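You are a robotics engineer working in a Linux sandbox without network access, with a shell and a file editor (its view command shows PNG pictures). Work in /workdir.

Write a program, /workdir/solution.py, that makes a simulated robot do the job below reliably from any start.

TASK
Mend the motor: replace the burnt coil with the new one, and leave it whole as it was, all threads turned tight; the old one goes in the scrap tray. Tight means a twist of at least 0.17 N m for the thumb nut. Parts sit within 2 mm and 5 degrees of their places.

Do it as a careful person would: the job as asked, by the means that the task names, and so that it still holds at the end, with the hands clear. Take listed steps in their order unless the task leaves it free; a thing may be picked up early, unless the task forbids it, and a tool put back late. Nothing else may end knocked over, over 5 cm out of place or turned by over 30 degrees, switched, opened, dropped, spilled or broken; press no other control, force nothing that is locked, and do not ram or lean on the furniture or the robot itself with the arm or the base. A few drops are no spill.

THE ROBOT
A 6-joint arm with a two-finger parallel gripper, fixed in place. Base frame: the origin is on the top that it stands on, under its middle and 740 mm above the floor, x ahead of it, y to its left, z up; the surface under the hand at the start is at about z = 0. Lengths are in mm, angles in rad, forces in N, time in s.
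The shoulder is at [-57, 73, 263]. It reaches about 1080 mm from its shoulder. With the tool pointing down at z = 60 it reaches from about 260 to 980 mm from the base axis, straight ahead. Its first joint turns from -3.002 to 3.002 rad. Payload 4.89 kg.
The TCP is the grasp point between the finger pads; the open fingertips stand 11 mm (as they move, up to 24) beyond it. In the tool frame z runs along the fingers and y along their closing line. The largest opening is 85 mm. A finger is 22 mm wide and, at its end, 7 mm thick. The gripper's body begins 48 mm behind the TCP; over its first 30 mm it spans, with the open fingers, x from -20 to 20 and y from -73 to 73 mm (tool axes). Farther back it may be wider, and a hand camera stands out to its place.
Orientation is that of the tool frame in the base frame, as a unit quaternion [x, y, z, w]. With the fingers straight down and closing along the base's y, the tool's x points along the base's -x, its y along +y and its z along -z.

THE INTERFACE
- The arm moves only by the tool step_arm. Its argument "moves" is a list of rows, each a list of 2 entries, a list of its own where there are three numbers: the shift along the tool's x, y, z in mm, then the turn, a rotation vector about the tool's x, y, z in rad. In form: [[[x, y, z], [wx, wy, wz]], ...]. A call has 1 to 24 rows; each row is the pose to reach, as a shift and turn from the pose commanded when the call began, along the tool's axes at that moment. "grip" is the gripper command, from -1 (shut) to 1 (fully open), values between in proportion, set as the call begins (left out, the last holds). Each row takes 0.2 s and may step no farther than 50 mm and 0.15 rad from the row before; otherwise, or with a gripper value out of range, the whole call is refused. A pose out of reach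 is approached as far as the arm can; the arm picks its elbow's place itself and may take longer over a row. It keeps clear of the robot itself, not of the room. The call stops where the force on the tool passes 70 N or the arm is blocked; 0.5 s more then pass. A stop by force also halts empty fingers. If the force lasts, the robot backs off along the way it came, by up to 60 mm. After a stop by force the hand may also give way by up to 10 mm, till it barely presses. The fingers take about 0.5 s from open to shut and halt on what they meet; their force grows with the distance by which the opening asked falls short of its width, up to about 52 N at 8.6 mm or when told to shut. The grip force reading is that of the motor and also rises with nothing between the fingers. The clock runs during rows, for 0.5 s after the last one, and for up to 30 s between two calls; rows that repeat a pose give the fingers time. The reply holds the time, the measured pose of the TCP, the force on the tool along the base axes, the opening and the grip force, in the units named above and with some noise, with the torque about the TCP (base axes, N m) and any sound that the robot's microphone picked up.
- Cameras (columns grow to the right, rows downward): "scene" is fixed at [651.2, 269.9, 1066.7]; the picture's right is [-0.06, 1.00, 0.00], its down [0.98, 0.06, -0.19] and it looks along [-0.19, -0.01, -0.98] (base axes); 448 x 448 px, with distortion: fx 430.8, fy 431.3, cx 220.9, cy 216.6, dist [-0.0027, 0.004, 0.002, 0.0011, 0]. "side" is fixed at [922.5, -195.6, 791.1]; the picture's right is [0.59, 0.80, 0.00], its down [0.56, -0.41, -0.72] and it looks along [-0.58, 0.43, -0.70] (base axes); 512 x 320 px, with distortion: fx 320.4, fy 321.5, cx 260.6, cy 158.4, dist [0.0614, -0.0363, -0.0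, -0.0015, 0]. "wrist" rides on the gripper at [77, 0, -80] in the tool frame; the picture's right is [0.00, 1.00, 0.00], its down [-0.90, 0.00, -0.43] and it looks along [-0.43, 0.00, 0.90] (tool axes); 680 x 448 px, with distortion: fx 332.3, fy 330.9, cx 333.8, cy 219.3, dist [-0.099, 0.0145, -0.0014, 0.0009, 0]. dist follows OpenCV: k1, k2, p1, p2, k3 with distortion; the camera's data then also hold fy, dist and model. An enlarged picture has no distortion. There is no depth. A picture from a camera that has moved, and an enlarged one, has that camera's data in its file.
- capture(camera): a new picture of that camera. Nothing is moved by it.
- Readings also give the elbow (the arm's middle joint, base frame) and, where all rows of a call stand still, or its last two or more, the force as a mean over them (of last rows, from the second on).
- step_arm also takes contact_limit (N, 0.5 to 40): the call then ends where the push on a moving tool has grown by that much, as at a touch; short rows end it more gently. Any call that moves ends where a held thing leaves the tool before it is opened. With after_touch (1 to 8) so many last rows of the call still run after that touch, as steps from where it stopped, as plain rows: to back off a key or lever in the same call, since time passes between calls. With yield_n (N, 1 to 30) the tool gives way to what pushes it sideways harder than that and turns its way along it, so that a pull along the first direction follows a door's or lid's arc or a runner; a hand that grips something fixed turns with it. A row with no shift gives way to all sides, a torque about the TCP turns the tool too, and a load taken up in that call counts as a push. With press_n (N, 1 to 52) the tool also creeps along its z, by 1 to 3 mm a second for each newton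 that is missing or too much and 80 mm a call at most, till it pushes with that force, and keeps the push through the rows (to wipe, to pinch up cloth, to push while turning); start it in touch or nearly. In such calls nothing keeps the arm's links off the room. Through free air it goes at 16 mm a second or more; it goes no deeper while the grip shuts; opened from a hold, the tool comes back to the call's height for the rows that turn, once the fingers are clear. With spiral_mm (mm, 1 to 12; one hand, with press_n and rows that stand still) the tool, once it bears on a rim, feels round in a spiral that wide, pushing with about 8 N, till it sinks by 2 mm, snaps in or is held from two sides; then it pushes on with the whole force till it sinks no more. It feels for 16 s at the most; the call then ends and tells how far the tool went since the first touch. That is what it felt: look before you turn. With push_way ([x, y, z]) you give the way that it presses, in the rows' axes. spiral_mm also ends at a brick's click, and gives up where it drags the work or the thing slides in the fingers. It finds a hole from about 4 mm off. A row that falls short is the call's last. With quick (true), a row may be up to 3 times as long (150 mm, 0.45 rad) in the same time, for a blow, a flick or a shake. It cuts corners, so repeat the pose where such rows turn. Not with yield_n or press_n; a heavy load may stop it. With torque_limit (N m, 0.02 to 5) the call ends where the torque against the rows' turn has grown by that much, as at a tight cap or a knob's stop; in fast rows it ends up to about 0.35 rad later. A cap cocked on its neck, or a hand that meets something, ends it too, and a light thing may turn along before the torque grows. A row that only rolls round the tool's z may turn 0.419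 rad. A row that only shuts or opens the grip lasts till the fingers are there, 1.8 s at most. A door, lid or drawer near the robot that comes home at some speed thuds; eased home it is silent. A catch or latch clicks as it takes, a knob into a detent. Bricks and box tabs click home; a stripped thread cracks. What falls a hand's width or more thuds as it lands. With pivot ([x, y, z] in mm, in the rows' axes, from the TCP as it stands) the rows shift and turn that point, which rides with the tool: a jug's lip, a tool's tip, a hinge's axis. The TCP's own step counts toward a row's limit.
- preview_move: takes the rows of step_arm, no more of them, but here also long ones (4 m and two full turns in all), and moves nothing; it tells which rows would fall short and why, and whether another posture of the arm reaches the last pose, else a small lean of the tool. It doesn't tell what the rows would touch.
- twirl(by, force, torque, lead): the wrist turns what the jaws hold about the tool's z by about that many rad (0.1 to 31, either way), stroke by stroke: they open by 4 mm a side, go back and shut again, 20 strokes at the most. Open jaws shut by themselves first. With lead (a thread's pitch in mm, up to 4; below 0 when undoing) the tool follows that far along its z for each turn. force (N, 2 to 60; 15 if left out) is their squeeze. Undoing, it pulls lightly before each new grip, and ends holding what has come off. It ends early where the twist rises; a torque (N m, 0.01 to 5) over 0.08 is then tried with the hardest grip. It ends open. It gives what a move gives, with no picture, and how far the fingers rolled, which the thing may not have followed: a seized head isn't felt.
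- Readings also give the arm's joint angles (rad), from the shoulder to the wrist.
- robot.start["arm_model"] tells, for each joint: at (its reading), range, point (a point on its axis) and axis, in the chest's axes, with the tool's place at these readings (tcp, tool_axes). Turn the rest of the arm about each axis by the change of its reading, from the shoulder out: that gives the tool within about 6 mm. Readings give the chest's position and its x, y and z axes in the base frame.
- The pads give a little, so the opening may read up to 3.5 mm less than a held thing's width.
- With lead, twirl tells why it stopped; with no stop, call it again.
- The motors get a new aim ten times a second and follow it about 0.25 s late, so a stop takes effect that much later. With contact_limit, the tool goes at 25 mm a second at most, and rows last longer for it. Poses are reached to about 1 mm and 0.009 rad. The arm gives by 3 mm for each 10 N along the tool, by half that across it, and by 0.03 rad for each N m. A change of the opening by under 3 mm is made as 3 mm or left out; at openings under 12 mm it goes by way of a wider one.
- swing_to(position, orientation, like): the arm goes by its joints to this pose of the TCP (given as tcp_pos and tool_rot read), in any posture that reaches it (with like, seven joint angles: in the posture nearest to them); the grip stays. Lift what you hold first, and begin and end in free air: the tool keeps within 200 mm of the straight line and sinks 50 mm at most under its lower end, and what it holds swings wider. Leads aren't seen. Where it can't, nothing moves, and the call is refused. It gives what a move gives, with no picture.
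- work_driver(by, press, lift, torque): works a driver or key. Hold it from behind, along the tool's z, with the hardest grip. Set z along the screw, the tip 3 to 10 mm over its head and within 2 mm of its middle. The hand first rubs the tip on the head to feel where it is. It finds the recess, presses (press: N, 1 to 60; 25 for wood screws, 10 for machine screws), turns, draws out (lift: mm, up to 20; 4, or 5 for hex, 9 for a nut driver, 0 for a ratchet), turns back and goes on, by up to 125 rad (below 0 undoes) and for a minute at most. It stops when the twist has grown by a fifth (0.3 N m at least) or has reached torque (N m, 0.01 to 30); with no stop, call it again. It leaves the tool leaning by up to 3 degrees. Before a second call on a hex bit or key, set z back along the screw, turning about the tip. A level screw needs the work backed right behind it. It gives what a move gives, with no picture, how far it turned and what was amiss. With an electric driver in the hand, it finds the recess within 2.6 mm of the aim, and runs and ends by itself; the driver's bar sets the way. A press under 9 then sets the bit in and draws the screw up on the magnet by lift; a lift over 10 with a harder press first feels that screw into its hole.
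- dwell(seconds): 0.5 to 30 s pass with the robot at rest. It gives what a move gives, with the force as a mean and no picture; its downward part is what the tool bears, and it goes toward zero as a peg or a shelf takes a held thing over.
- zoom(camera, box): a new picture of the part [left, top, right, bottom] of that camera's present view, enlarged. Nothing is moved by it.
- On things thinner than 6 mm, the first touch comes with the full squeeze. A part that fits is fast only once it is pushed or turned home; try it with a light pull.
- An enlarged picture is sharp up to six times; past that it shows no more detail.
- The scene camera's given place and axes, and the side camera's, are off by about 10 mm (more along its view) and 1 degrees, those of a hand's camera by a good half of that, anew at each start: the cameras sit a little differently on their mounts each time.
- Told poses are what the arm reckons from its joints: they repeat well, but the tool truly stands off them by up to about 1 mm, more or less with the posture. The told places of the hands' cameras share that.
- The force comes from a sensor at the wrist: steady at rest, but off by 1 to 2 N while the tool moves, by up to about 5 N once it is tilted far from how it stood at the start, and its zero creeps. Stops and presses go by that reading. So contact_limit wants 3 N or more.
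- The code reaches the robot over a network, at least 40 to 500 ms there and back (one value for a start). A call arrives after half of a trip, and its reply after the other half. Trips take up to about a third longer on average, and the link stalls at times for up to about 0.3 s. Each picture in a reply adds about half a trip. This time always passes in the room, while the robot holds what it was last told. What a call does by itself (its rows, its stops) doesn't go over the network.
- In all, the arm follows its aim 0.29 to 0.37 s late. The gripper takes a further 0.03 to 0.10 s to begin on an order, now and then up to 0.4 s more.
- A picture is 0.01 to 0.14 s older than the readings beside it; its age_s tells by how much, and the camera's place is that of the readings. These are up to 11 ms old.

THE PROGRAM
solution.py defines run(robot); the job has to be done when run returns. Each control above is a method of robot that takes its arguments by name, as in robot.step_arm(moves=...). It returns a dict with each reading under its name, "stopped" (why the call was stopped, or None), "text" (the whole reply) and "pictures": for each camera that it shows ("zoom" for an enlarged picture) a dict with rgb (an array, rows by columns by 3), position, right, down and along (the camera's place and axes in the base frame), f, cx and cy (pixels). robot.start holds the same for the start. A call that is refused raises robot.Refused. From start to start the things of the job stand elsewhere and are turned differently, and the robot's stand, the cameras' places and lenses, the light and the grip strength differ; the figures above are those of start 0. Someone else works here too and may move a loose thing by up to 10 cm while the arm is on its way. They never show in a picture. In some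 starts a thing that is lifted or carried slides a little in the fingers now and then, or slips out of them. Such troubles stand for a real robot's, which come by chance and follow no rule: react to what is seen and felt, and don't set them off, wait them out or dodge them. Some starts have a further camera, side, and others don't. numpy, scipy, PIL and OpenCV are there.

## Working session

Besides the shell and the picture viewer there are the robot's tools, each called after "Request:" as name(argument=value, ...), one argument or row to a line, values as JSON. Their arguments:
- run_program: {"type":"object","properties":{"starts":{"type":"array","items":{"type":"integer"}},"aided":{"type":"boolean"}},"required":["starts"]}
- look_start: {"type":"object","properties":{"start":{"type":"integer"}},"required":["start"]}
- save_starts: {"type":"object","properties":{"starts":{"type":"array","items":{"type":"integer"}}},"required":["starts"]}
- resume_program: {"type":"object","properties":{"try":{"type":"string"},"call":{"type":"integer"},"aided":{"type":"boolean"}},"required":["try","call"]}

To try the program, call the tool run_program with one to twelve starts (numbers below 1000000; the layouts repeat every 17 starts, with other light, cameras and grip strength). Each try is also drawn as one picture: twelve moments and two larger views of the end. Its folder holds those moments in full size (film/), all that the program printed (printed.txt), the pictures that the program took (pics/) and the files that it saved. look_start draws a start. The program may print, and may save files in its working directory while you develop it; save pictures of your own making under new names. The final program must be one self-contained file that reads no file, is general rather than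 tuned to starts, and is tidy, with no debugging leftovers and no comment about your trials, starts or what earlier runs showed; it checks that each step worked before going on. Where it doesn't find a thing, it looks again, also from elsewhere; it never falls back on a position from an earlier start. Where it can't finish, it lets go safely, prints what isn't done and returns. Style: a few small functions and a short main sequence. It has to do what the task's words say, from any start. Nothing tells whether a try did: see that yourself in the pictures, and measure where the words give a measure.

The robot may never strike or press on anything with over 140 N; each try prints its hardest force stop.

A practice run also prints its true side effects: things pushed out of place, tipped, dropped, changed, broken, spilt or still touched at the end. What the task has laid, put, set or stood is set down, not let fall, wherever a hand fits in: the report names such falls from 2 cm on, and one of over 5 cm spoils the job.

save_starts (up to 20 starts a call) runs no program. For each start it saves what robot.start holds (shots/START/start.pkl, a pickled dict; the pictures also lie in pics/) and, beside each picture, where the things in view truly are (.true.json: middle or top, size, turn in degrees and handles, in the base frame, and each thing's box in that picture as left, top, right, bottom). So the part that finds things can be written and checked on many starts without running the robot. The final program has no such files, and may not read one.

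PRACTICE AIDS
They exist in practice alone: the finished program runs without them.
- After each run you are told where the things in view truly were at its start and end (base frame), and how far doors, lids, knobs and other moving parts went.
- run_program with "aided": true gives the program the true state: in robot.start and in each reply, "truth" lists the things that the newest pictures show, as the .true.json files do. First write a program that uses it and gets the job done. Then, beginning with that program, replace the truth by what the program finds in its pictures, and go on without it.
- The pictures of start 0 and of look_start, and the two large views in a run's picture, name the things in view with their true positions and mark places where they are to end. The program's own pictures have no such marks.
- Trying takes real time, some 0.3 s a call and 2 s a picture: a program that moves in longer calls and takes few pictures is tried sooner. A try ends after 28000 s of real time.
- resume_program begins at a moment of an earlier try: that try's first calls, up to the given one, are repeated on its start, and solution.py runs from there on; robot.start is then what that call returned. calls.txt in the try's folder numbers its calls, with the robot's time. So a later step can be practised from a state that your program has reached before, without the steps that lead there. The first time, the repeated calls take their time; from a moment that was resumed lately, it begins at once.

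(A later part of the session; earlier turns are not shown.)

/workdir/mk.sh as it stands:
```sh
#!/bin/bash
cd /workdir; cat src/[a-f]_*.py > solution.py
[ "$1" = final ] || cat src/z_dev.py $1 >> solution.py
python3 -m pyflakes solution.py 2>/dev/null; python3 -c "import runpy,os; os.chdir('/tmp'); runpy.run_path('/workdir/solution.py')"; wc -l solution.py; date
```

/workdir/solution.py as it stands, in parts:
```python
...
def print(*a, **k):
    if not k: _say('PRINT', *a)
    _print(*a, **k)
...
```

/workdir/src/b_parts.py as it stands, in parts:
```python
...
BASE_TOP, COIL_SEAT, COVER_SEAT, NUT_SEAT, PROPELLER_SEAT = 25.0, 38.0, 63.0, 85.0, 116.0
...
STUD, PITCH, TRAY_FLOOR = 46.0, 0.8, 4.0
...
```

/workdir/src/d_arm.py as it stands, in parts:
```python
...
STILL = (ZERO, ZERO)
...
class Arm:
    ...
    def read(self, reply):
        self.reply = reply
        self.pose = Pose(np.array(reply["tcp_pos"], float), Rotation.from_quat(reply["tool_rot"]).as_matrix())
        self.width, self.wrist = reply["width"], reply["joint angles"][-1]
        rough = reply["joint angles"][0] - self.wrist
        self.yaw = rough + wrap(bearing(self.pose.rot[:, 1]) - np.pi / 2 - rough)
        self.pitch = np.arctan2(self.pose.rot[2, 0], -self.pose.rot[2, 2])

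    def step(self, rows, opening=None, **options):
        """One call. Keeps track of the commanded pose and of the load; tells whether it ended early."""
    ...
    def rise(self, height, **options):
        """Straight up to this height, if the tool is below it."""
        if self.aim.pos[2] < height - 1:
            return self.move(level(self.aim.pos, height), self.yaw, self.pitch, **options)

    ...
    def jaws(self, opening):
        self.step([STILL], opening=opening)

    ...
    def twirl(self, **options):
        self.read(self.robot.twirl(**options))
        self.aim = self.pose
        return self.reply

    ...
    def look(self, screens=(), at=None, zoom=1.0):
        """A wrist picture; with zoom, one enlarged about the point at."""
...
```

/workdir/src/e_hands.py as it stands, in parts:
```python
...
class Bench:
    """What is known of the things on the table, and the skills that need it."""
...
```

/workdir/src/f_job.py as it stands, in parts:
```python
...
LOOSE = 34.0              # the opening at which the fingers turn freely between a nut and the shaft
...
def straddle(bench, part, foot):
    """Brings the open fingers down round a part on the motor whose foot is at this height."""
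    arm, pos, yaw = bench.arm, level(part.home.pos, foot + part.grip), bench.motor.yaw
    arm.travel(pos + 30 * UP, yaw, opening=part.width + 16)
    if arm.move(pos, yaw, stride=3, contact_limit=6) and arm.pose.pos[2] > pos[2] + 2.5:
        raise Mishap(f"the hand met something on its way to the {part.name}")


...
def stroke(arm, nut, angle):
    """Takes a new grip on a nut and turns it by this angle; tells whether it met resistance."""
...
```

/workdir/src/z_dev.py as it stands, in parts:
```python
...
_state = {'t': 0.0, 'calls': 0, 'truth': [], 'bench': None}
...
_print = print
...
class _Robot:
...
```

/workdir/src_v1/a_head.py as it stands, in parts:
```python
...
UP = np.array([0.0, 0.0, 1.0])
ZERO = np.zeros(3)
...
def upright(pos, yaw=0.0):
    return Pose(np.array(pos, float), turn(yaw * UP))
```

```bash
cd /workdir && ls runs | tail -20; for n in 4 5; do echo == $n; grep -E 'twirl|tighten|PRINT|STEP tight' runs/025_start$n/log.txt | cut -c1-220; done
```

```text
021_start2
022_start0
022_start1
022_start3
022_start4
023_start0
024_start1
024_start10
024_start15
024_start2
024_start3
024_start4
024_start5
024_start6
025_start1
025_start10
025_start15
025_start2
025_start4
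025_start5
== 4
 387.3 #204 PRINT The new coil has slid in the fingers.
 404.2 #214 PRINT Trouble: the new coil does not sit in its place.
 449.9 #242 PRINT The new coil has slid in the fingers.
 467.4 #252 PRINT Trouble: the new coil does not sit in its place.
 513.9 #281 PRINT The new coil has slid in the fingers.
 531.5 #291 PRINT Trouble: the new coil does not sit in its place.
 577.7 #319 PRINT The new coil has slid in the fingers.
 622.1 #349 PRINT The cover has slid in the fingers.
 768.4 #434 PRINT The thumb nut has slid in the fingers.
 777.7 #440 PRINT Trouble: the thumb nut does not go into its place.
 820.6 #470 PRINT The thumb nut has slid in the fingers.
 896.4 #506 STEP tighten_nuts
 930.4 #511   twirl {'by': 16, 'lead': 0.8, 'force': 25, 'torque': 0.07} [354.1, 250.1, 114.8] 3.997 the twist at the wrist rose to the torque asked for
 930.4 #511  tighten 0.07 turned 4.0
 971.1 #519   twirl {'by': 16, 'lead': 0.8, 'force': 25, 'torque': 0.07} [446.2, 249.7, 114.6] 4.451 the twist at the wrist rose to the torque asked for
 971.1 #519  tighten 0.07 turned 4.45
 993.7 #524   twirl {'by': 16, 'lead': 0.8, 'force': 25, 'torque': 0.3} [353.4, 250.2, 115.7] 0.768 the twist at the wrist rose to the torque asked for
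 993.7 #524  tighten 0.3 turned 0.77
1014.1 #529   twirl {'by': 16, 'lead': 0.8, 'force': 25, 'torque': 0.3} [446.5, 249.9, 115.3] 0.14 the twist at the wrist rose to the torque asked for
1014.1 #529  tighten 0.3 turned 0.14
1033.7 #534   twirl {'by': 16, 'lead': 0.8, 'force': 25, 'torque': 0.3} [354.2, 250.1, 115.6] 0.14 the twist at the wrist rose to the torque asked for
1033.7 #534  tighten 0.3 turned 0.14
1054.1 #539   twirl {'by': 16, 'lead': 0.8, 'force': 25, 'torque': 0.3} [446.1, 250.1, 115.4] 0.279 the twist at the wrist rose to the torque asked for
1054.1 #539  tighten 0.3 turned 0.28
1074.4 #544   twirl {'by': 16, 'lead': 0.8, 'force': 25, 'torque': 0.3} [354.9, 249.8, 115.4] 0.14 the twist at the wrist rose to the torque asked for
1074.4 #544  tighten 0.3 turned 0.14
1095.0 #549   twirl {'by': 16, 'lead': 0.8, 'force': 25, 'torque': 0.3} [446.6, 249.7, 115.2] 0.367 the twist at the wrist rose to the torque asked for
1095.0 #549  tighten 0.3 turned 0.37
1115.6 #554   twirl {'by': 16, 'lead': 0.8, 'force': 25, 'torque': 0.3} [354.5, 250.1, 115.1] 0.279 the twist at the wrist rose to the torque asked for
1115.6 #554  tighten 0.3 turned 0.28
1136.5 #559   twirl {'by': 16, 'lead': 0.8, 'force': 25, 'torque': 0.3} [445.9, 249.9, 114.9] 0.471 the twist at the wrist rose to the torque asked for
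1136.5 #559  tighten 0.3 turned 0.47
1157.6 #564   twirl {'by': 16, 'lead': 0.8, 'force': 25, 'torque': 0.3} [354.7, 249.7, 115.3] 0.332 the twist at the wrist rose to the torque asked for
1157.6 #564  tighten 0.3 turned 0.33
1177.1 #569   twirl {'by': 16, 'lead': 0.8, 'force': 25, 'torque': 0.3} [446.3, 250.0, 115.5] 0.0 the twist at the wrist rose to the torque asked for
1177.1 #569  tighten 0.3 turned 0.0
1177.1 #569 PRINT Trouble: the thumb nuts do not stay tight.
1198.8 #576   twirl {'by': 16, 'lead': 0.8, 'force': 25, 'torque': 0.07} [354.6, 250.0, 115.2] 0.0 the twist at the wrist rose to the torque asked for
1198.8 #576  tighten 0.07 turned 0.0
1223.7 #584   twirl {'by': 16, 'lead': 0.8, 'force': 25, 'torque': 0.07} [446.0, 250.1, 115.3] 0.0 the twist at the wrist rose to the torque asked for
1223.7 #584  tighten 0.07 turned 0.0
1246.1 #589   twirl {'by': 16, 'lead': 0.8, 'force': 25, 'torque': 0.3} [354.0, 250.0, 115.3] 0.89 the twist at the wrist rose to the torque asked for
1246.1 #589  tighten 0.3 turned 0.89
1267.5 #594   twirl {'by': 16, 'lead': 0.8, 'force': 25, 'torque': 0.3} [446.0, 250.0, 115.2] 0.593 the twist at the wrist rose to the torque asked for
1267.5 #594  tighten 0.3 turned 0.59
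1287.0 #599   twirl {'by': 16, 'lead': 0.8, 'force': 25, 'torque': 0.3} [355.0, 249.8, 115.4] 0.14 the twist at the wrist rose to the torque asked for
1287.0 #599  tighten 0.3 turned 0.14
1306.8 #604   twirl {'by': 16, 'lead': 0.8, 'force': 25, 'torque': 0.3} [446.4, 250.1, 114.9] 0.0 the twist at the wrist rose to the torque asked for
1306.8 #604  tighten 0.3 turned 0.0
1358.8 #641 PRINT The motor is mended.
== 5
 403.0 #193 PRINT The new coil has slid in the fingers.
 428.0 #201 PRINT Trouble: the new coil does not go into its place.
 432.7 #203 PRINT The new coil has slid in the fingers.
 553.8 #271 PRINT Trouble: the cover does not sit in its place.
 829.5 #407 STEP tighten_nuts
 864.3 #412   twirl {'by': 16, 'lead': 0.8, 'force': 25, 'torque': 0.07} [354.1, 249.7, 114.7] 4.468 the twist at the wrist rose to the torque asked for
 864.3 #412  tighten 0.07 turned 4.47
 904.9 #420   twirl {'by': 16, 'lead': 0.8, 'force': 25, 'torque': 0.07} [446.3, 249.8, 115.1] 4.119 the twist at the wrist rose to the torque asked for
 904.9 #420  tighten 0.07 turned 4.12
 928.6 #425   twirl {'by': 16, 'lead': 0.8, 'force': 25, 'torque': 0.3} [354.6, 250.1, 115.5] 1.396 the twist at the wrist rose to the torque asked for
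 928.6 #425  tighten 0.3 turned 1.4
 951.4 #430   twirl {'by': 16, 'lead': 0.8, 'force': 25, 'torque': 0.3} [446.0, 249.7, 115.4] 0.017 the twist at the wrist rose to the torque asked for
 951.4 #430  tighten 0.3 turned 0.02
 973.5 #435   twirl {'by': 16, 'lead': 0.8, 'force': 25, 'torque': 0.3} [354.6, 249.8, 115.3] 0.367 the twist at the wrist rose to the torque asked for
 973.5 #435  tighten 0.3 turned 0.37
 994.1 #440   twirl {'by': 16, 'lead': 0.8, 'force': 25, 'torque': 0.3} [446.3, 249.6, 115.8] 0.0 the twist at the wrist rose to the torque asked for
 994.1 #440  tighten 0.3 turned 0.0
1016.3 #445   twirl {'by': 16, 'lead': 0.8, 'force': 25, 'torque': 0.3} [354.7, 249.7, 114.8] 0.471 the twist at the wrist rose to the torque asked for
1016.3 #445  tighten 0.3 turned 0.47
1037.0 #450   twirl {'by': 16, 'lead': 0.8, 'force': 25, 'torque': 0.3} [446.3, 249.8, 115.5] 0.157 the twist at the wrist rose to the torque asked for
1037.0 #450  tighten 0.3 turned 0.16
1059.5 #455   twirl {'by': 16, 'lead': 0.8, 'force': 25, 'torque': 0.3} [354.5, 249.8, 115.0] 0.733 the twist at the wrist rose to the torque asked for
1059.5 #455  tighten 0.3 turned 0.73
1080.8 #460   twirl {'by': 16, 'lead': 0.8, 'force': 25, 'torque': 0.3} [446.3, 249.9, 115.7] 0.279 the twist at the wrist rose to the torque asked for
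1080.8 #460  tighten 0.3 turned 0.28
1101.0 #465   twirl {'by': 16, 'lead': 0.8, 'force': 25, 'torque': 0.3} [354.3, 249.8, 115.7] 0.0 the twist at the wrist rose to the torque asked for
1101.0 #465  tighten 0.3 turned 0.0
1122.9 #470   twirl {'by': 16, 'lead': 0.8, 'force': 25, 'torque': 0.3} [446.6, 249.4, 115.6] 0.279 the twist at the wrist rose to the torque asked for
1122.9 #470  tighten 0.3 turned 0.28
1122.9 #470 PRINT Trouble: the thumb nuts do not stay tight.
1146.3 #477   twirl {'by': 16, 'lead': 0.8, 'force': 25, 'torque': 0.07} [354.7, 249.9, 115.5] 0.0 the twist at the wrist rose to the torque asked for
1146.3 #477  tighten 0.07 turned 0.0
1172.8 #485   twirl {'by': 16, 'lead': 0.8, 'force': 25, 'torque': 0.07} [446.5, 249.6, 116.0] 0.0 the twist at the wrist rose to the torque asked for
1172.8 #485  tighten 0.07 turned 0.0
1196.5 #490   twirl {'by': 16, 'lead': 0.8, 'force': 25, 'torque': 0.3} [354.6, 249.7, 115.0] 0.855 the twist at the wrist rose to the torque asked for
1196.5 #490  tighten 0.3 turned 0.85
1217.1 #495   twirl {'by': 16, 'lead': 0.8, 'force': 25, 'torque': 0.3} [446.5, 249.4, 115.0] 0.157 the twist at the wrist rose to the torque asked for
1217.1 #495  tighten 0.3 turned 0.16
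1237.1 #500   twirl {'by': 16, 'lead': 0.8, 'force': 25, 'torque': 0.3} [354.5, 249.9, 115.4] 0.0 the twist at the wrist rose to the torque asked for
1237.1 #500  tighten 0.3 turned 0.0
1258.1 #505   twirl {'by': 16, 'lead': 0.8, 'force': 25, 'torque': 0.3} [446.3, 249.8, 115.0] 0.279 the twist at the wrist rose to the torque asked for
1258.1 #505  tighten 0.3 turned 0.28
1278.1 #510   twirl {'by': 16, 'lead': 0.8, 'force': 25, 'torque': 0.3} [354.5, 249.7, 115.6] 0.017 the twist at the wrist rose to the torque asked for
1278.1 #510  tighten 0.3 turned 0.02
1300.0 #515   twirl {'by': 16, 'lead': 0.8, 'force': 25, 'torque': 0.3} [446.7, 249.6, 115.5] 0.279 the twist at the wrist rose to the torque asked for
1300.0 #515  tighten 0.3 turned 0.28
1320.7 #520   twirl {'by': 16, 'lead': 0.8, 'force': 25, 'torque': 0.3} [354.6, 249.7, 115.9] 0.017 the twist at the wrist rose to the torque asked for
1320.7 #520  tighten 0.3 turned 0.02
1341.9 #525   twirl {'by': 16, 'lead': 0.8, 'force': 25, 'torque': 0.3} [446.6, 249.6, 116.1] 0.332 the twist at the wrist rose to the torque asked for
1341.9 #525  tighten 0.3 turned 0.33
1362.3 #530   twirl {'by': 16, 'lead': 0.8, 'force': 25, 'torque': 0.3} [354.3, 249.8, 115.5] 0.157 the twist at the wrist rose to the torque asked for
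1362.3 #530  tighten 0.3 turned 0.16
1383.7 #535   twirl {'by': 16, 'lead': 0.8, 'force': 25, 'torque': 0.3} [446.1, 249.7, 116.0] 0.349 the twist at the wrist rose to the torque asked for
1383.7 #535  tighten 0.3 turned 0.35
1383.7 #535 PRINT Trouble: the thumb nuts do not stay tight.
1407.3 #542   twirl {'by': 16, 'lead': 0.8, 'force': 25, 'torque': 0.07} [354.7, 249.7, 115.1] 0.105 the twist at the wrist rose to the torque asked for
1407.3 #542  tighten 0.07 turned 0.1
1433.7 #550   twirl {'by': 16, 'lead': 0.8, 'force': 25, 'torque': 0.07} [446.5, 249.4, 116.1] 0.0 the twist at the wrist rose to the torque asked for
1433.7 #550  tighten 0.07 turned 0.0
1457.2 #555   twirl {'by': 16, 'lead': 0.8, 'force': 25, 'torque': 0.3} [354.4, 250.0, 115.5] 1.396 the twist at the wrist rose to the torque asked for
1457.2 #555  tighten 0.3 turned 1.4
1480.0 #560   twirl {'by': 16, 'lead': 0.8, 'force': 25, 'torque': 0.3} [446.3, 249.7, 115.1] 0.157 the twist at the wrist rose to the torque asked for
1480.0 #560  tighten 0.3 turned 0.16
1500.0 #565   twirl {'by': 16, 'lead': 0.8, 'force': 25, 'torque': 0.3} [354.3, 249.8, 115.9] 0.017 the twist at the wrist rose to the torque asked for
1500.0 #565  tighten 0.3 turned 0.02
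1522.1 #570   twirl {'by': 16, 'lead': 0.8, 'force': 25, 'torque': 0.3} [447.0, 249.5, 115.7] 0.349 the twist at the wrist rose to the torque asked for
1522.1 #570  tighten 0.3 turned 0.35
1542.9 #575   twirl {'by': 16, 'lead': 0.8, 'force': 25, 'torque': 0.3} [354.5, 249.6, 115.4] 0.157 the twist at the wrist rose to the torque asked for
1542.9 #575  tighten 0.3 turned 0.16
1563.7 #580   twirl {'by': 16, 'lead': 0.8, 'force': 25, 'torque': 0.3} [446.4, 249.7, 115.4] 0.332 the twist at the wrist rose to the torque asked for
1563.7 #580  tighten 0.3 turned 0.33
1584.5 #585   twirl {'by': 16, 'lead': 0.8, 'force': 25, 'torque': 0.3} [354.4, 249.7, 115.4] 0.157 the twist at the wrist rose to the torque asked for
1584.5 #585  tighten 0.3 turned 0.16
1605.8 #590   twirl {'by': 16, 'lead': 0.8, 'force': 25, 'torque': 0.3} [446.1, 249.9, 115.3] 0.349 the twist at the wrist rose to the torque asked for
1605.8 #590  tighten 0.3 turned 0.35
1626.7 #595   twirl {'by': 16, 'lead': 0.8, 'force': 25, 'torque': 0.3} [354.5, 249.5, 115.8] 0.314 the twist at the wrist rose to the torque asked for
1626.7 #595  tighten 0.3 turned 0.31
1646.6 #600   twirl {'by': 16, 'lead': 0.8, 'force': 25, 'torque': 0.3} [447.0, 249.5, 115.2] 0.0 the twist at the wrist rose to the torque asked for
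1646.6 #600  tighten 0.3 turned 0.0
1646.6 #600 PRINT Trouble: the thumb nuts do not stay tight.
1670.0 #607   twirl {'by': 16, 'lead': 0.8, 'force': 25, 'torque': 0.07} [355.0, 249.7, 115.1] 0.0 the twist at the wrist rose to the torque asked for
1670.0 #607  tighten 0.07 turned 0.0
1697.3 #615   twirl {'by': 16, 'lead': 0.8, 'force': 25, 'torque': 0.07} [446.3, 249.8, 115.4] 0.0 the twist at the wrist rose to the torque asked for
1697.3 #615  tighten 0.07 turned 0.0
1720.4 #620   twirl {'by': 16, 'lead': 0.8, 'force': 25, 'torque': 0.3} [353.8, 249.6, 115.6] 0.855 the twist at the wrist rose to the torque asked for
1720.4 #620  tighten 0.3 turned 0.85
1742.0 #625   twirl {'by': 16, 'lead': 0.8, 'force': 25, 'torque': 0.3} [446.3, 249.9, 115.6] 0.367 the twist at the wrist rose to the torque asked for
1742.0 #625  tighten 0.3 turned 0.37
1762.0 #630   twirl {'by': 16, 'lead': 0.8, 'force': 25, 'torque': 0.3} [354.9, 249.8, 115.0] 0.0 the twist at the wrist rose to the torque asked for
1762.0 #630  tighten 0.3 turned 0.0
1784.3 #635   twirl {'by': 16, 'lead': 0.8, 'force': 25, 'torque': 0.3} [446.4, 249.6, 115.1] 0.593 the twist at the wrist rose to the torque asked for
1784.3 #635  tighten 0.3 turned 0.59
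1804.7 #640   twirl {'by': 16, 'lead': 0.8, 'force': 25, 'torque': 0.3} [354.5, 249.8, 115.4] 0.017 the twist at the wrist rose to the torque asked for
1804.7 #640  tighten 0.3 turned 0.02
1827.6 #645   twirl {'by': 16, 'lead': 0.8, 'force': 25, 'torque': 0.3} [447.6, 250.0, 115.5] 0.593 the twist at the wrist rose to the torque asked for
1827.6 #645  tighten 0.3 turned 0.59
1848.5 #650   twirl {'by': 16, 'lead': 0.8, 'force': 25, 'torque': 0.3} [354.5, 249.7, 115.4] 0.157 the twist at the wrist rose to the torque asked for
1848.5 #650  tighten 0.3 turned 0.16
1869.8 #655   twirl {'by': 16, 'lead': 0.8, 'force': 25, 'torque': 0.3} [446.3, 250.0, 114.9] 0.471 the twist at the wrist rose to the torque asked for
1869.8 #655  tighten 0.3 turned 0.47
1891.3 #660   twirl {'by': 16, 'lead': 0.8, 'force': 25, 'torque': 0.3} [354.3, 249.9, 115.3] 0.157 the twist at the wrist rose to the torque asked for
1891.3 #660  tighten 0.3 turned 0.16
1911.1 #665   twirl {'by': 16, 'lead': 0.8, 'force': 25, 'torque': 0.3} [446.4, 249.7, 115.4] 0.0 the twist at the wrist rose to the torque asked for
1911.1 #665  tighten 0.3 turned 0.0
1969.5 #700 PRINT The motor is mended.
```

```bash
cd /workdir && for n in 2 10; do echo == $n; grep -E 'twirl|tighten|STEP tight' runs/025_start$n/log.txt | cut -c1-220; done; ls runs/025_start4; cat runs/025_start4/printed.txt | tail -30
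```

```text
== 2
1058.9 #629 STEP tighten_nuts
1092.8 #634   twirl {'by': 16, 'lead': 0.8, 'force': 25, 'torque': 0.07} [354.6, 200.1, 114.8] 4.643 the twist at the wrist rose to the torque asked for
1092.8 #634  tighten 0.07 turned 4.64
1139.9 #642   twirl {'by': 16, 'lead': 0.8, 'force': 25, 'torque': 0.07} [446.4, 199.7, 114.1] 5.986 the twist at the wrist rose to the torque asked for
1139.9 #642  tighten 0.07 turned 5.99
1159.1 #647   twirl {'by': 16, 'lead': 0.8, 'force': 25, 'torque': 0.3} [355.3, 199.9, 115.2] 0.332 the twist at the wrist rose to the torque asked for
1159.1 #647  tighten 0.3 turned 0.33
1177.6 #652   twirl {'by': 16, 'lead': 0.8, 'force': 25, 'torque': 0.3} [446.6, 199.8, 116.0] 0.017 the twist at the wrist rose to the torque asked for
1177.6 #652  tighten 0.3 turned 0.02
1199.7 #657   twirl {'by': 16, 'lead': 0.8, 'force': 25, 'torque': 0.3} [354.6, 199.8, 115.2] 0.908 the twist at the wrist rose to the torque asked for
1199.7 #657  tighten 0.3 turned 0.91
1218.5 #662   twirl {'by': 16, 'lead': 0.8, 'force': 25, 'torque': 0.3} [446.5, 199.9, 115.2] 0.157 the twist at the wrist rose to the torque asked for
1218.5 #662  tighten 0.3 turned 0.16
1237.4 #667   twirl {'by': 16, 'lead': 0.8, 'force': 25, 'torque': 0.3} [355.0, 200.0, 115.5] 0.017 the twist at the wrist rose to the torque asked for
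1237.4 #667  tighten 0.3 turned 0.02
1256.6 #672   twirl {'by': 16, 'lead': 0.8, 'force': 25, 'torque': 0.3} [446.6, 199.8, 115.3] 0.157 the twist at the wrist rose to the torque asked for
1256.6 #672  tighten 0.3 turned 0.16
== 10
1451.3 #856 STEP tighten_nuts
1484.9 #861   twirl {'by': 16, 'lead': 0.8, 'force': 25, 'torque': 0.07} [454.1, 150.2, 114.6] 3.927 the twist at the wrist rose to the torque asked for
1484.9 #861  tighten 0.07 turned 3.93
1523.3 #869   twirl {'by': 16, 'lead': 0.8, 'force': 25, 'torque': 0.07} [545.8, 150.1, 114.5] 3.491 the twist at the wrist rose to the torque asked for
1523.3 #869  tighten 0.07 turned 3.49
1546.0 #874   twirl {'by': 16, 'lead': 0.8, 'force': 25, 'torque': 0.3} [453.9, 150.3, 115.2] 2.025 the twist at the wrist rose to the torque asked for
1546.0 #874  tighten 0.3 turned 2.02
1566.6 #879   twirl {'by': 16, 'lead': 0.8, 'force': 25, 'torque': 0.3} [546.2, 150.0, 115.7] 0.105 the twist at the wrist rose to the torque asked for
1566.6 #879  tighten 0.3 turned 0.1
1586.4 #884   twirl {'by': 16, 'lead': 0.8, 'force': 25, 'torque': 0.3} [454.2, 150.0, 115.8] 0.157 the twist at the wrist rose to the torque asked for
1586.4 #884  tighten 0.3 turned 0.16
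1605.7 #889   twirl {'by': 16, 'lead': 0.8, 'force': 25, 'torque': 0.3} [545.9, 150.1, 115.9] 0.157 the twist at the wrist rose to the torque asked for
1605.7 #889  tighten 0.3 turned 0.16
calls.txt
film
film.png
log.txt
pics
printed.txt
shots.pkl
solution.py
The new coil has slid in the fingers.
Trouble: the new coil does not sit in its place.
The new coil has slid in the fingers.
Trouble: the new coil does not sit in its place.
The new coil has slid in the fingers.
Trouble: the new coil does not sit in its place.
The new coil has slid in the fingers.
The cover has slid in the fingers.
The thumb nut has slid in the fingers.
Trouble: the thumb nut does not go into its place.
The thumb nut has slid in the fingers.
Trouble: the thumb nuts do not stay tight.
The motor is mended.
```

```bash
cd /workdir && python3 -c "
import pickle
s=pickle.load(open('runs/025_start5/shots.pkl','rb'))
for t in s[-1]['truth']: print(t)
"; grep -n '' runs/025_start5/calls.txt | sed -n '404,412p' | cut -c1-200; grep -A12 'STEP tighten_nuts' runs/025_start5/log.txt | cut -c1-220; ls dev; cat runs/023_start0/solution.py | tail -60
```

```text
{'name': 'motor rotor', 'centre': [400.0, 250.0, 86.0], 'size': [32.0, 32.0, 98.0], 'yaw': 7.0, 'tilt': 0, 'foot_top_z': [37.0, 135.0]}
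{'name': 'new coil', 'centre': [400.0, 250.0, 58.0], 'size': [58.0, 58.0, 40.0], 'yaw': -1.0, 'tilt': 0, 'foot_top_z': [38.0, 78.0]}
{'name': 'motor cover', 'centre': [400.0, 250.0, 81.0], 'size': [116.0, 66.0, 35.0], 'yaw': 0.0, 'tilt': 0, 'foot_top_z': [63.0, 98.0]}
{'name': 'thumb nut', 'centre': [354.0, 250.0, 93.0], 'size': [25.0, 25.0, 16.0], 'yaw': 4.0, 'tilt': 0, 'foot_top_z': [85.0, 101.0]}
{'name': 'thumb nut', 'centre': [446.0, 250.0, 93.0], 'size': [25.0, 25.0, 16.0], 'yaw': -139.0, 'tilt': 0, 'foot_top_z': [85.0, 101.0]}
{'name': 'fan propeller', 'centre': [399.0, 264.0, 134.0], 'size': [161.0, 149.0, 36.0], 'yaw': 0.0, 'tilt': 0, 'foot_top_z': [116.0, 152.0]}
{'name': 'burnt coil', 'centre': [595.0, 202.0, 24.0], 'size': [58.0, 58.0, 40.0], 'yaw': 0.0, 'tilt': 0, 'foot_top_z': [4.0, 44.0]}
{'name': 'motor scrap', 'top': [595.0, 202.0, 4.0], 'size': [144.0, 114.0], 'yaw': 0.0}
{'name': 'scrap tray', 'centre': [595.0, 202.0, 13.0], 'size': [150.0, 120.0, 25.0], 'yaw': 0.0, 'tilt': 0, 'foot_top_z': [0.0, 25.0]}
{'name': 'fan motor leaflet', 'centre': [282.0, 503.0, 133.0], 'size': [420.0, 193.0, 265.0], 'yaw': 12.0, 'tilt': 0, 'foot_top_z': [0.0, 265.0]}
{'name': 'rotor stand', 'centre': [590.0, 360.0, 8.0], 'size': [50.0, 50.0, 16.0], 'yaw': 0.0, 'tilt': 0, 'foot_top_z': [0.0, 16.0]}
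{'name': 'pivot block', 'centre': [260.0, -70.0, 15.0], 'size': [54.0, 54.0, 30.0], 'yaw': -14.0, 'tilt': 0, 'foot_top_z': [0.0, 30.0]}
404:404 822.5 s step_arm
405:405 826.0 s step_arm
406:406 827.4 s step_arm
407:407 829.5 s step_arm
408:408 831.1 s step_arm
409:409 832.9 s step_arm
410:410 834.3 s step_arm
411:411 837.6 s step_arm
412:412 864.3 s twirl
 829.5 #407 STEP tighten_nuts
 831.1 #408    step 3 {} [446.5, 248.9, 185.1] j6 0.007 F [0.3, -0.4, 0.1] Tz -0.03 w 34.1  
 832.9 #409    step 4 {'grip': -0.06} [354.1, 249.4, 185.0] j6 0.347 F [0.4, -0.7, 0.9] Tz -0.03 w 40.0  
 834.3 #410    step 2 {'grip': -0.06} [354.2, 249.3, 145.5] j6 0.347 F [-0.2, -0.2, 1.1] Tz -0.01 w 40.0  
 837.6 #411    step 12 {'contact_limit': 6} [354.4, 249.6, 115.7] j6 0.347 F [0.1, -0.3, 0.7] Tz 0.0 w 40.0  
 864.3 #412   twirl {'by': 16, 'lead': 0.8, 'force': 25, 'torque': 0.07} [354.1, 249.7, 114.7] 4.468 the twist at the wrist rose to the torque asked for
 864.3 #412  tighten 0.07 turned 4.47
 865.7 #413    step 1 {'grip': -1.0} [354.1, 249.7, 114.9] j6 0.798 F [0.2, -0.3, 1.6] Tz -0.03 w 23.2  
 867.4 #414    step 4 {'torque_limit': 0.7} [354.3, 249.4, 115.0] j6 -0.707 F [0.2, -0.7, 1.7] Tz -0.04 w 23.2  
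 868.8 #415    step 1 {'grip': -0.2} [354.3, 249.4, 115.0] j6 -0.707 F [0.2, -0.3, 1.2] Tz -0.02 w 34.1  
 870.4 #416    step 3 {} [354.2, 249.7, 185.4] j6 -0.707 F [-0.3, -0.9, 0.7] Tz -0.04 w 34.1  
 873.3 #417    step 10 {'grip': -0.06} [446.4, 249.8, 185.0] j6 0.279 F [-0.4, 0.2, 0.2] Tz -0.03 w 40.0  
 874.7 #418    step 2 {'grip': -0.06} [446.4, 249.4, 145.3] j6 0.278 F [0.1, -0.1, 1.8] Tz -0.02 w 40.0  
arm.py
base.py
cal.pkl
cal.py
data.py
drops.py
ex1.py
ex10.py
ex11.py
ex12.py
ex13.py
ex14.py
ex15.py
ex2.py
ex3.py
ex4.py
ex5.py
ex6.py
ex7.py
ex8.py
ex9.py
geo.py
mont.py
rep.py
t1.py
t2.py
t3.py
vis0.py
x1.py
                _state['truth'] = r.get('truth', []); _state['pic'] = r['pictures']['wrist']
            return r
        return g
def _truth(name):
    return ' | '.join('%s tilt %s yaw %s z %s' % (t.get('centre'), t.get('tilt'), t.get('yaw'), t.get('foot_top_z')) for t in _state['truth'] if name.split()[-1] in t['name'] and (name.split()[-1] != 'coil' or name in t['name']))
_shots = []
_look = Arm.look
def _look2(self, *a, **k):
    s = _look(self, *a, **k); s.call = _state['calls']
    _shots.append(dict(call=s.call, cam={k: v for k, v in _state['pic'].items() if k != 'rgb'}, tool=tuple(s.tool), width=self.width, mount=self.mount.copy(), truth=_state['truth'], load=self.load and self.load.name, hold=self.load and tuple(self.hold)))
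    return s
Arm.look = _look2
_sightings = sightings
def sightings(part, shots, *a, **k):
    r = _sightings(part, shots, *a, **k)
    _say('  sight', part.name, [s.call for s in shots], '; '.join('%s %.2f' % (_show(p), s) for p, s in r[:3]))
    return r
_fit = fit
def fit(*a, **k):
    r = _fit(*a, **k); _state['score'] = r[1]
    if k.get('calibrate'): _say('  calib', _show(r[0]), round(r[1], 2), a[2][0].mount[:3], np.degrees(a[2][0].mount[3:]))
    return r
def _wrap(owner, name, post):
    f = owner[name] if isinstance(owner, dict) else getattr(owner, name)
    @functools.wraps(f)
    def g(*a, **k):
        r = f(*a, **k); post(r, *a); return r
    if isinstance(owner, dict): owner[name] = g
    else: setattr(owner, name, g)
_wrap(Bench, 'examine', lambda r, b, part, *a: _say(' examine', part.name, _show(r), 'TRUE', _truth(part.name)))
_wrap(Bench, 'see_hold', lambda r, b, g: _say(' hold', b.arm.load.name, 'seen', r and (r.pos, np.degrees(rotvec(r.rot @ b.arm.hold.rot.T))), 'sc %.2f' % _state['score'], 'model', b.arm.hold.pos, 'world', _show(b.arm.pose @ b.arm.hold), 'TRUE', _truth(b.arm.load.name)))
_wrap(Bench, 'best_grasp', lambda r, b, part, pose: _say(' grasp', part.name, r[0], np.degrees(r[1:])))
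_wrap(globals(), 'tighten', lambda r, b, n, t: _say(' tighten', t, 'turned', round(r, 2)))
_attempt = attempt
def attempt(bench, step, *args):
    _state['bench'] = bench
    _say('STEP', step.__name__, *[a.name for a in args])
    try: return _attempt(bench, step, *args)
    finally: pickle.dump(_shots, open('shots.pkl', 'wb'))
_run = run
def run(robot):
    _run(_Robot(robot))
    if _state['bench'] and 'truth' in robot.start:
        arm = _state['bench'].arm; arm.look()
        for n in ('propeller', 'nut', 'cover', 'new coil', 'rotor'): _say('END', n, _truth(n))

def run(robot):
    r=_Robot(robot); b=Bench(r); arm=b.arm
    b.motor=upright((300.1,200.0,0))
    for n,x in zip(b.nuts,(-STUD,STUD)): n.home=b.motor@upright((x,0,NUT_SEAT))
    for k,tq in enumerate((0.07,0.07,0.3,0.3,0.3,0.3,0.3,0.3)):
        n=b.nuts[k%2]; straddle(b,n,NUT_SEAT); t0=_state['t']
        rep=r.twirl(by=9,lead=0.8,torque=tq,force=25); arm.read(rep); arm.aim=arm.pose
        _print(k,tq,round(rep['t']-t0,1),rep['tcp_pos'],rep['joint angles'][-1],rep['width'],rep['stopped'],[l for l in rep['text'].split('\n') if not l.startswith(('t:','tcp','tool_rot','ft_','width','gripper','joint','elbow','chest'))])
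        arm.move(arm.aim.pos+10*UP,0.0)
    for n in b.nuts:
        straddle(b,n,NUT_SEAT); arm.jaws(0); out=[]
        for k in range(22):
            arm.step([(ZERO,-0.02*UP),(ZERO,-0.04*UP)]); out.append('%.2f/%.2f'%(arm.wrist,arm.reply['ft_torque'][2]))
        _print(' '.join(out)); arm.jaws(LOOSE)
```

```bash
cd /workdir && cat > dev/x2.py <<'EOF'

def run(robot):
    r=_Robot(robot); b=Bench(r); arm=b.arm; _state['bench']=b; _state['limit']=5000
    b.motor=upright((400.2,249.8,0))
    for n,x in zip(b.nuts,(-STUD,STUD)): n.home=b.motor@upright((x,0,NUT_SEAT))
    def yaws():
        arm.rise(150); arm.look(); return [(t['centre'][0],t['yaw'],t['foot_top_z'][0]) for t in _state['truth'] if t['name'] in('thumb nut','motor cover')]
    def tw(n,tq):
        straddle(b,n,NUT_SEAT); rep=arm.twirl(by=16,lead=0.8,torque=tq,force=25)
        _print('twirl',n.home.pos[0],tq,rep['fingers rolled'],[l for l in rep['text'].split('\n') if 'heard' in l],yaws())
    def own(n,tq):
        straddle(b,n,NUT_SEAT); z=arm.reply['ft_torque'][2]; arm.jaws(0); out=[]; w0=arm.wrist
        for k in range(40):
            arm.step([(ZERO,0.04*UP),(ZERO,0.04*UP)]); t=arm.reply['ft_torque'][2]-z; out.append('%.2f/%.2f'%(arm.wrist-w0,t))
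            if abs(t)>tq: break
        arm.step([STILL]*10); out.append('then %.2f'%(arm.reply['ft_torque'][2]-z))
        arm.jaws(LOOSE); _print('own',n.home.pos[0],' '.join(out),yaws())
    _print(yaws())
    A,B=b.nuts
    tw(A,0.07); straddle(b,A,NUT_SEAT); stroke(arm,A,-1.5); arm.jaws(LOOSE); _print(yaws()); tw(B,0.07)
    for k in range(6): own(b.nuts[k%2],0.3)
    for k in range(4): tw(b.nuts[k%2],0.3)
    for k in range(2): own(b.nuts[k%2],0.3)
EOF
./mk.sh dev/x2.py
```

```text
1222 solution.py
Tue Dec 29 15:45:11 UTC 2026
```

Request:
resume_program(
  try="025_start5",
  call=407,
  aided=true,
)

```text
start 5: the program crashed; ended at 830 s after 0 calls; force stops 0; side effects: none; picture: runs/026_start5/film.png
truly, at the start (base frame, mm): new coil middle [599.0, 79.0, 20.0], turned -1.0 degrees; motor cover middle [400.0, 250.0, 81.0], turned 0.0 degrees; thumb nut middle [354.0, 250.0, 93.0], turned 0.0 degrees; thumb nut middle [446.0, 250.0, 93.0], turned 0.0 degrees; fan propeller middle [399.0, 264.0, 134.0], turned 0.0 degrees; burnt coil middle [400.0, 250.0, 58.0], turned 0.0 degrees; motor scrap top [595.0, 202.0, 4.0], turned 0.0 degrees; fan motor leaflet middle [282.0, 503.0, 133.0], turned 12.0 degrees
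truly, at the end (base frame, mm): motor rotor middle [400.0, 250.0, 86.0], turned 7.0 degrees; new coil middle [400.0, 250.0, 58.0], turned -1.0 degrees; motor cover middle [400.0, 250.0, 81.0], turned 0.0 degrees; thumb nut middle [354.0, 250.0, 93.0], turned -95.0 degrees; thumb nut middle [446.0, 250.0, 93.0], turned 127.0 degrees; fan propeller middle [418.0, 84.0, 18.0], turned 0.0 degrees; burnt coil middle [595.0, 202.0, 24.0], turned 0.0 degrees; motor scrap top [595.0, 202.0, 4.0], turned 0.0 degrees; scrap tray middle [595.0, 202.0, 13.0], turned 0.0 degrees; rotor stand middle [590.0, 360.0, 8.0], turned 0.0 degrees; fan motor leaflet middle [282.0, 503.0, 133.0], turned 12.0 degrees; pivot block middle [260.0, -70.0, 15.0], turned -14.0 degrees; washer rest middle [760.0, 10.0, 7.0], turned -9.0 degrees
Traceback (most recent call last):
  File "solution.py", line 1202, in run
    r=_Robot(robot); b=Bench(r); arm=b.arm; _state['bench']=b; _state['limit']=5000
                       ~~~~~^^^
  File "solution.py", line 591, in __init__
    self.arm = Arm(robot)
               ~~~^^^^^^^
  File "solution.py", line 462, in __init__
    self.picture = robot.start["pictures"]["wrist"]
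                   ~~~~~~~~~~~~~~~~~~~~~~~^^^^^^^^^
KeyError: 'wrist'
```

```bash
cd /workdir && python3 - <<'EOF'
s=open('dev/x2.py').read()
s=s.replace("    r=_Robot(robot); b=Bench(r)","    r=_Robot(robot); r.start=dict(robot.start); r.start['pictures']=robot.capture(camera='wrist')['pictures']; b=Bench(r)")
open('dev/x2.py','w').write(s)
EOF
./mk.sh dev/x2.py
```

```text
1222 solution.py
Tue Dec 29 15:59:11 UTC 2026
```

Request:
resume_program(
  try="025_start5",
  call=407,
  aided=true,
)

```text
start 5: the program ran to its end; ended at 1207 s after 179 calls; force stops 0; side effects: none; picture: runs/027_start5/film.png
truly, at the start (base frame, mm): new coil middle [599.0, 79.0, 20.0], turned -1.0 degrees; motor cover middle [400.0, 250.0, 81.0], turned 0.0 degrees; thumb nut middle [354.0, 250.0, 93.0], turned 0.0 degrees; thumb nut middle [446.0, 250.0, 93.0], turned 0.0 degrees; fan propeller middle [399.0, 264.0, 134.0], turned 0.0 degrees; burnt coil middle [400.0, 250.0, 58.0], turned 0.0 degrees; motor scrap top [595.0, 202.0, 4.0], turned 0.0 degrees; fan motor leaflet middle [282.0, 503.0, 133.0], turned 12.0 degrees
truly, at the end (base frame, mm): motor rotor middle [400.0, 250.0, 86.0], turned 7.0 degrees; new coil middle [400.0, 250.0, 58.0], turned -1.0 degrees; motor cover middle [400.0, 250.0, 81.0], turned 0.0 degrees; thumb nut middle [354.0, 250.0, 93.0], turned 10.0 degrees; thumb nut middle [446.0, 250.0, 93.0], turned -122.0 degrees; fan propeller middle [418.0, 84.0, 18.0], turned 0.0 degrees; burnt coil middle [595.0, 202.0, 24.0], turned 0.0 degrees; motor scrap top [595.0, 202.0, 4.0], turned 0.0 degrees; scrap tray middle [595.0, 202.0, 13.0], turned 0.0 degrees; rotor stand middle [590.0, 360.0, 8.0], turned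 0.0 degrees; fan motor leaflet middle [282.0, 503.0, 133.0], turned 12.0 degrees; pivot block middle [260.0, -70.0, 15.0], turned -14.0 degrees; washer rest middle [760.0, 10.0, 7.0], turned -9.0 degrees
[(400.0, 0.0, 63.0), (354.0, -95.0, 85.0), (446.0, 127.0, 85.0)]
twirl 354.2 0.07 4.451 [] [(400.0, 0.0, 63.0), (354.0, -5.0, 85.0)]
[(400.0, 0.0, 63.0), (354.0, 80.0, 85.0), (446.0, 127.0, 85.0)]
twirl 446.2 0.07 3.735 [] [(400.0, 0.0, 63.0), (354.0, 80.0, 85.0), (446.0, -116.0, 85.0)]
own 354.2 0.04/0.01 0.08/0.05 0.12/0.05 0.16/0.03 0.19/0.04 0.24/0.03 0.27/0.08 0.32/0.09 0.36/0.09 0.40/0.06 0.44/0.10 0.48/0.13 0.52/0.08 0.56/0.13 0.60/0.12 0.64/0.13 0.68/0.13 0.71/0.13 0.76/0.12 0.80/0.12 0.84/0.18 0.87/0.20 0.91/0.20 0.95/0.26 0.99/0.20 1.03/0.28 1.07/0.27 1.11/0.30 then 0.12 [(400.0, -1.0, 63.0), (354.0, 15.0, 85.0), (446.0, -116.0, 85.0)]
own 446.2 0.03/0.06 0.07/0.37 then 0.01 [(400.0, -1.0, 63.0), (354.0, 15.0, 85.0), (446.0, -116.0, 85.0)]
own 354.2 0.04/-0.12 0.08/-0.15 0.12/0.19 0.15/0.42 then 0.24 [(400.0, -1.0, 63.0), (354.0, 14.0, 85.0), (446.0, -116.0, 85.0)]
own 446.2 0.03/0.09 0.06/0.34 then 0.03 [(400.0, 0.0, 63.0), (354.0, 14.0, 85.0), (446.0, -116.0, 85.0)]
own 354.2 0.04/-0.19 0.08/-0.11 0.11/0.15 0.15/0.38 then -0.07 [(400.0, 0.0, 63.0), (354.0, 14.0, 85.0), (446.0, -116.0, 85.0)]
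own 446.2 0.04/0.07 0.06/0.35 then -0.02 [(400.0, 0.0, 63.0), (354.0, 14.0, 85.0), (446.0, -116.0, 85.0)]
twirl 354.2 0.3 0.14 [] [(400.0, 0.0, 63.0), (354.0, 10.0, 85.0), (446.0, -116.0, 85.0)]
twirl 446.2 0.3 0.0 [] [(400.0, 0.0, 63.0), (354.0, 10.0, 85.0), (446.0, -120.0, 85.0)]
twirl 354.2 0.3 0.105 [] [(400.0, 0.0, 63.0), (354.0, 11.0, 85.0), (446.0, -120.0, 85.0)]
twirl 446.2 0.3 0.017 [] [(400.0, 0.0, 63.0), (354.0, 11.0, 85.0), (446.0, -122.0, 85.0)]
own 354.2 0.04/0.00 0.08/-0.09 0.12/-0.22 0.16/0.00 0.19/0.24 0.22/0.39 then 0.08 [(400.0, 0.0, 63.0), (354.0, 10.0, 85.0), (446.0, -122.0, 85.0)]
own 446.2 0.04/-0.07 0.08/-0.17 0.12/-0.03 0.15/0.21 0.18/0.44 then 0.32 [(400.0, 0.0, 63.0), (354.0, 10.0, 85.0), (446.0, -122.0, 85.0)]
```

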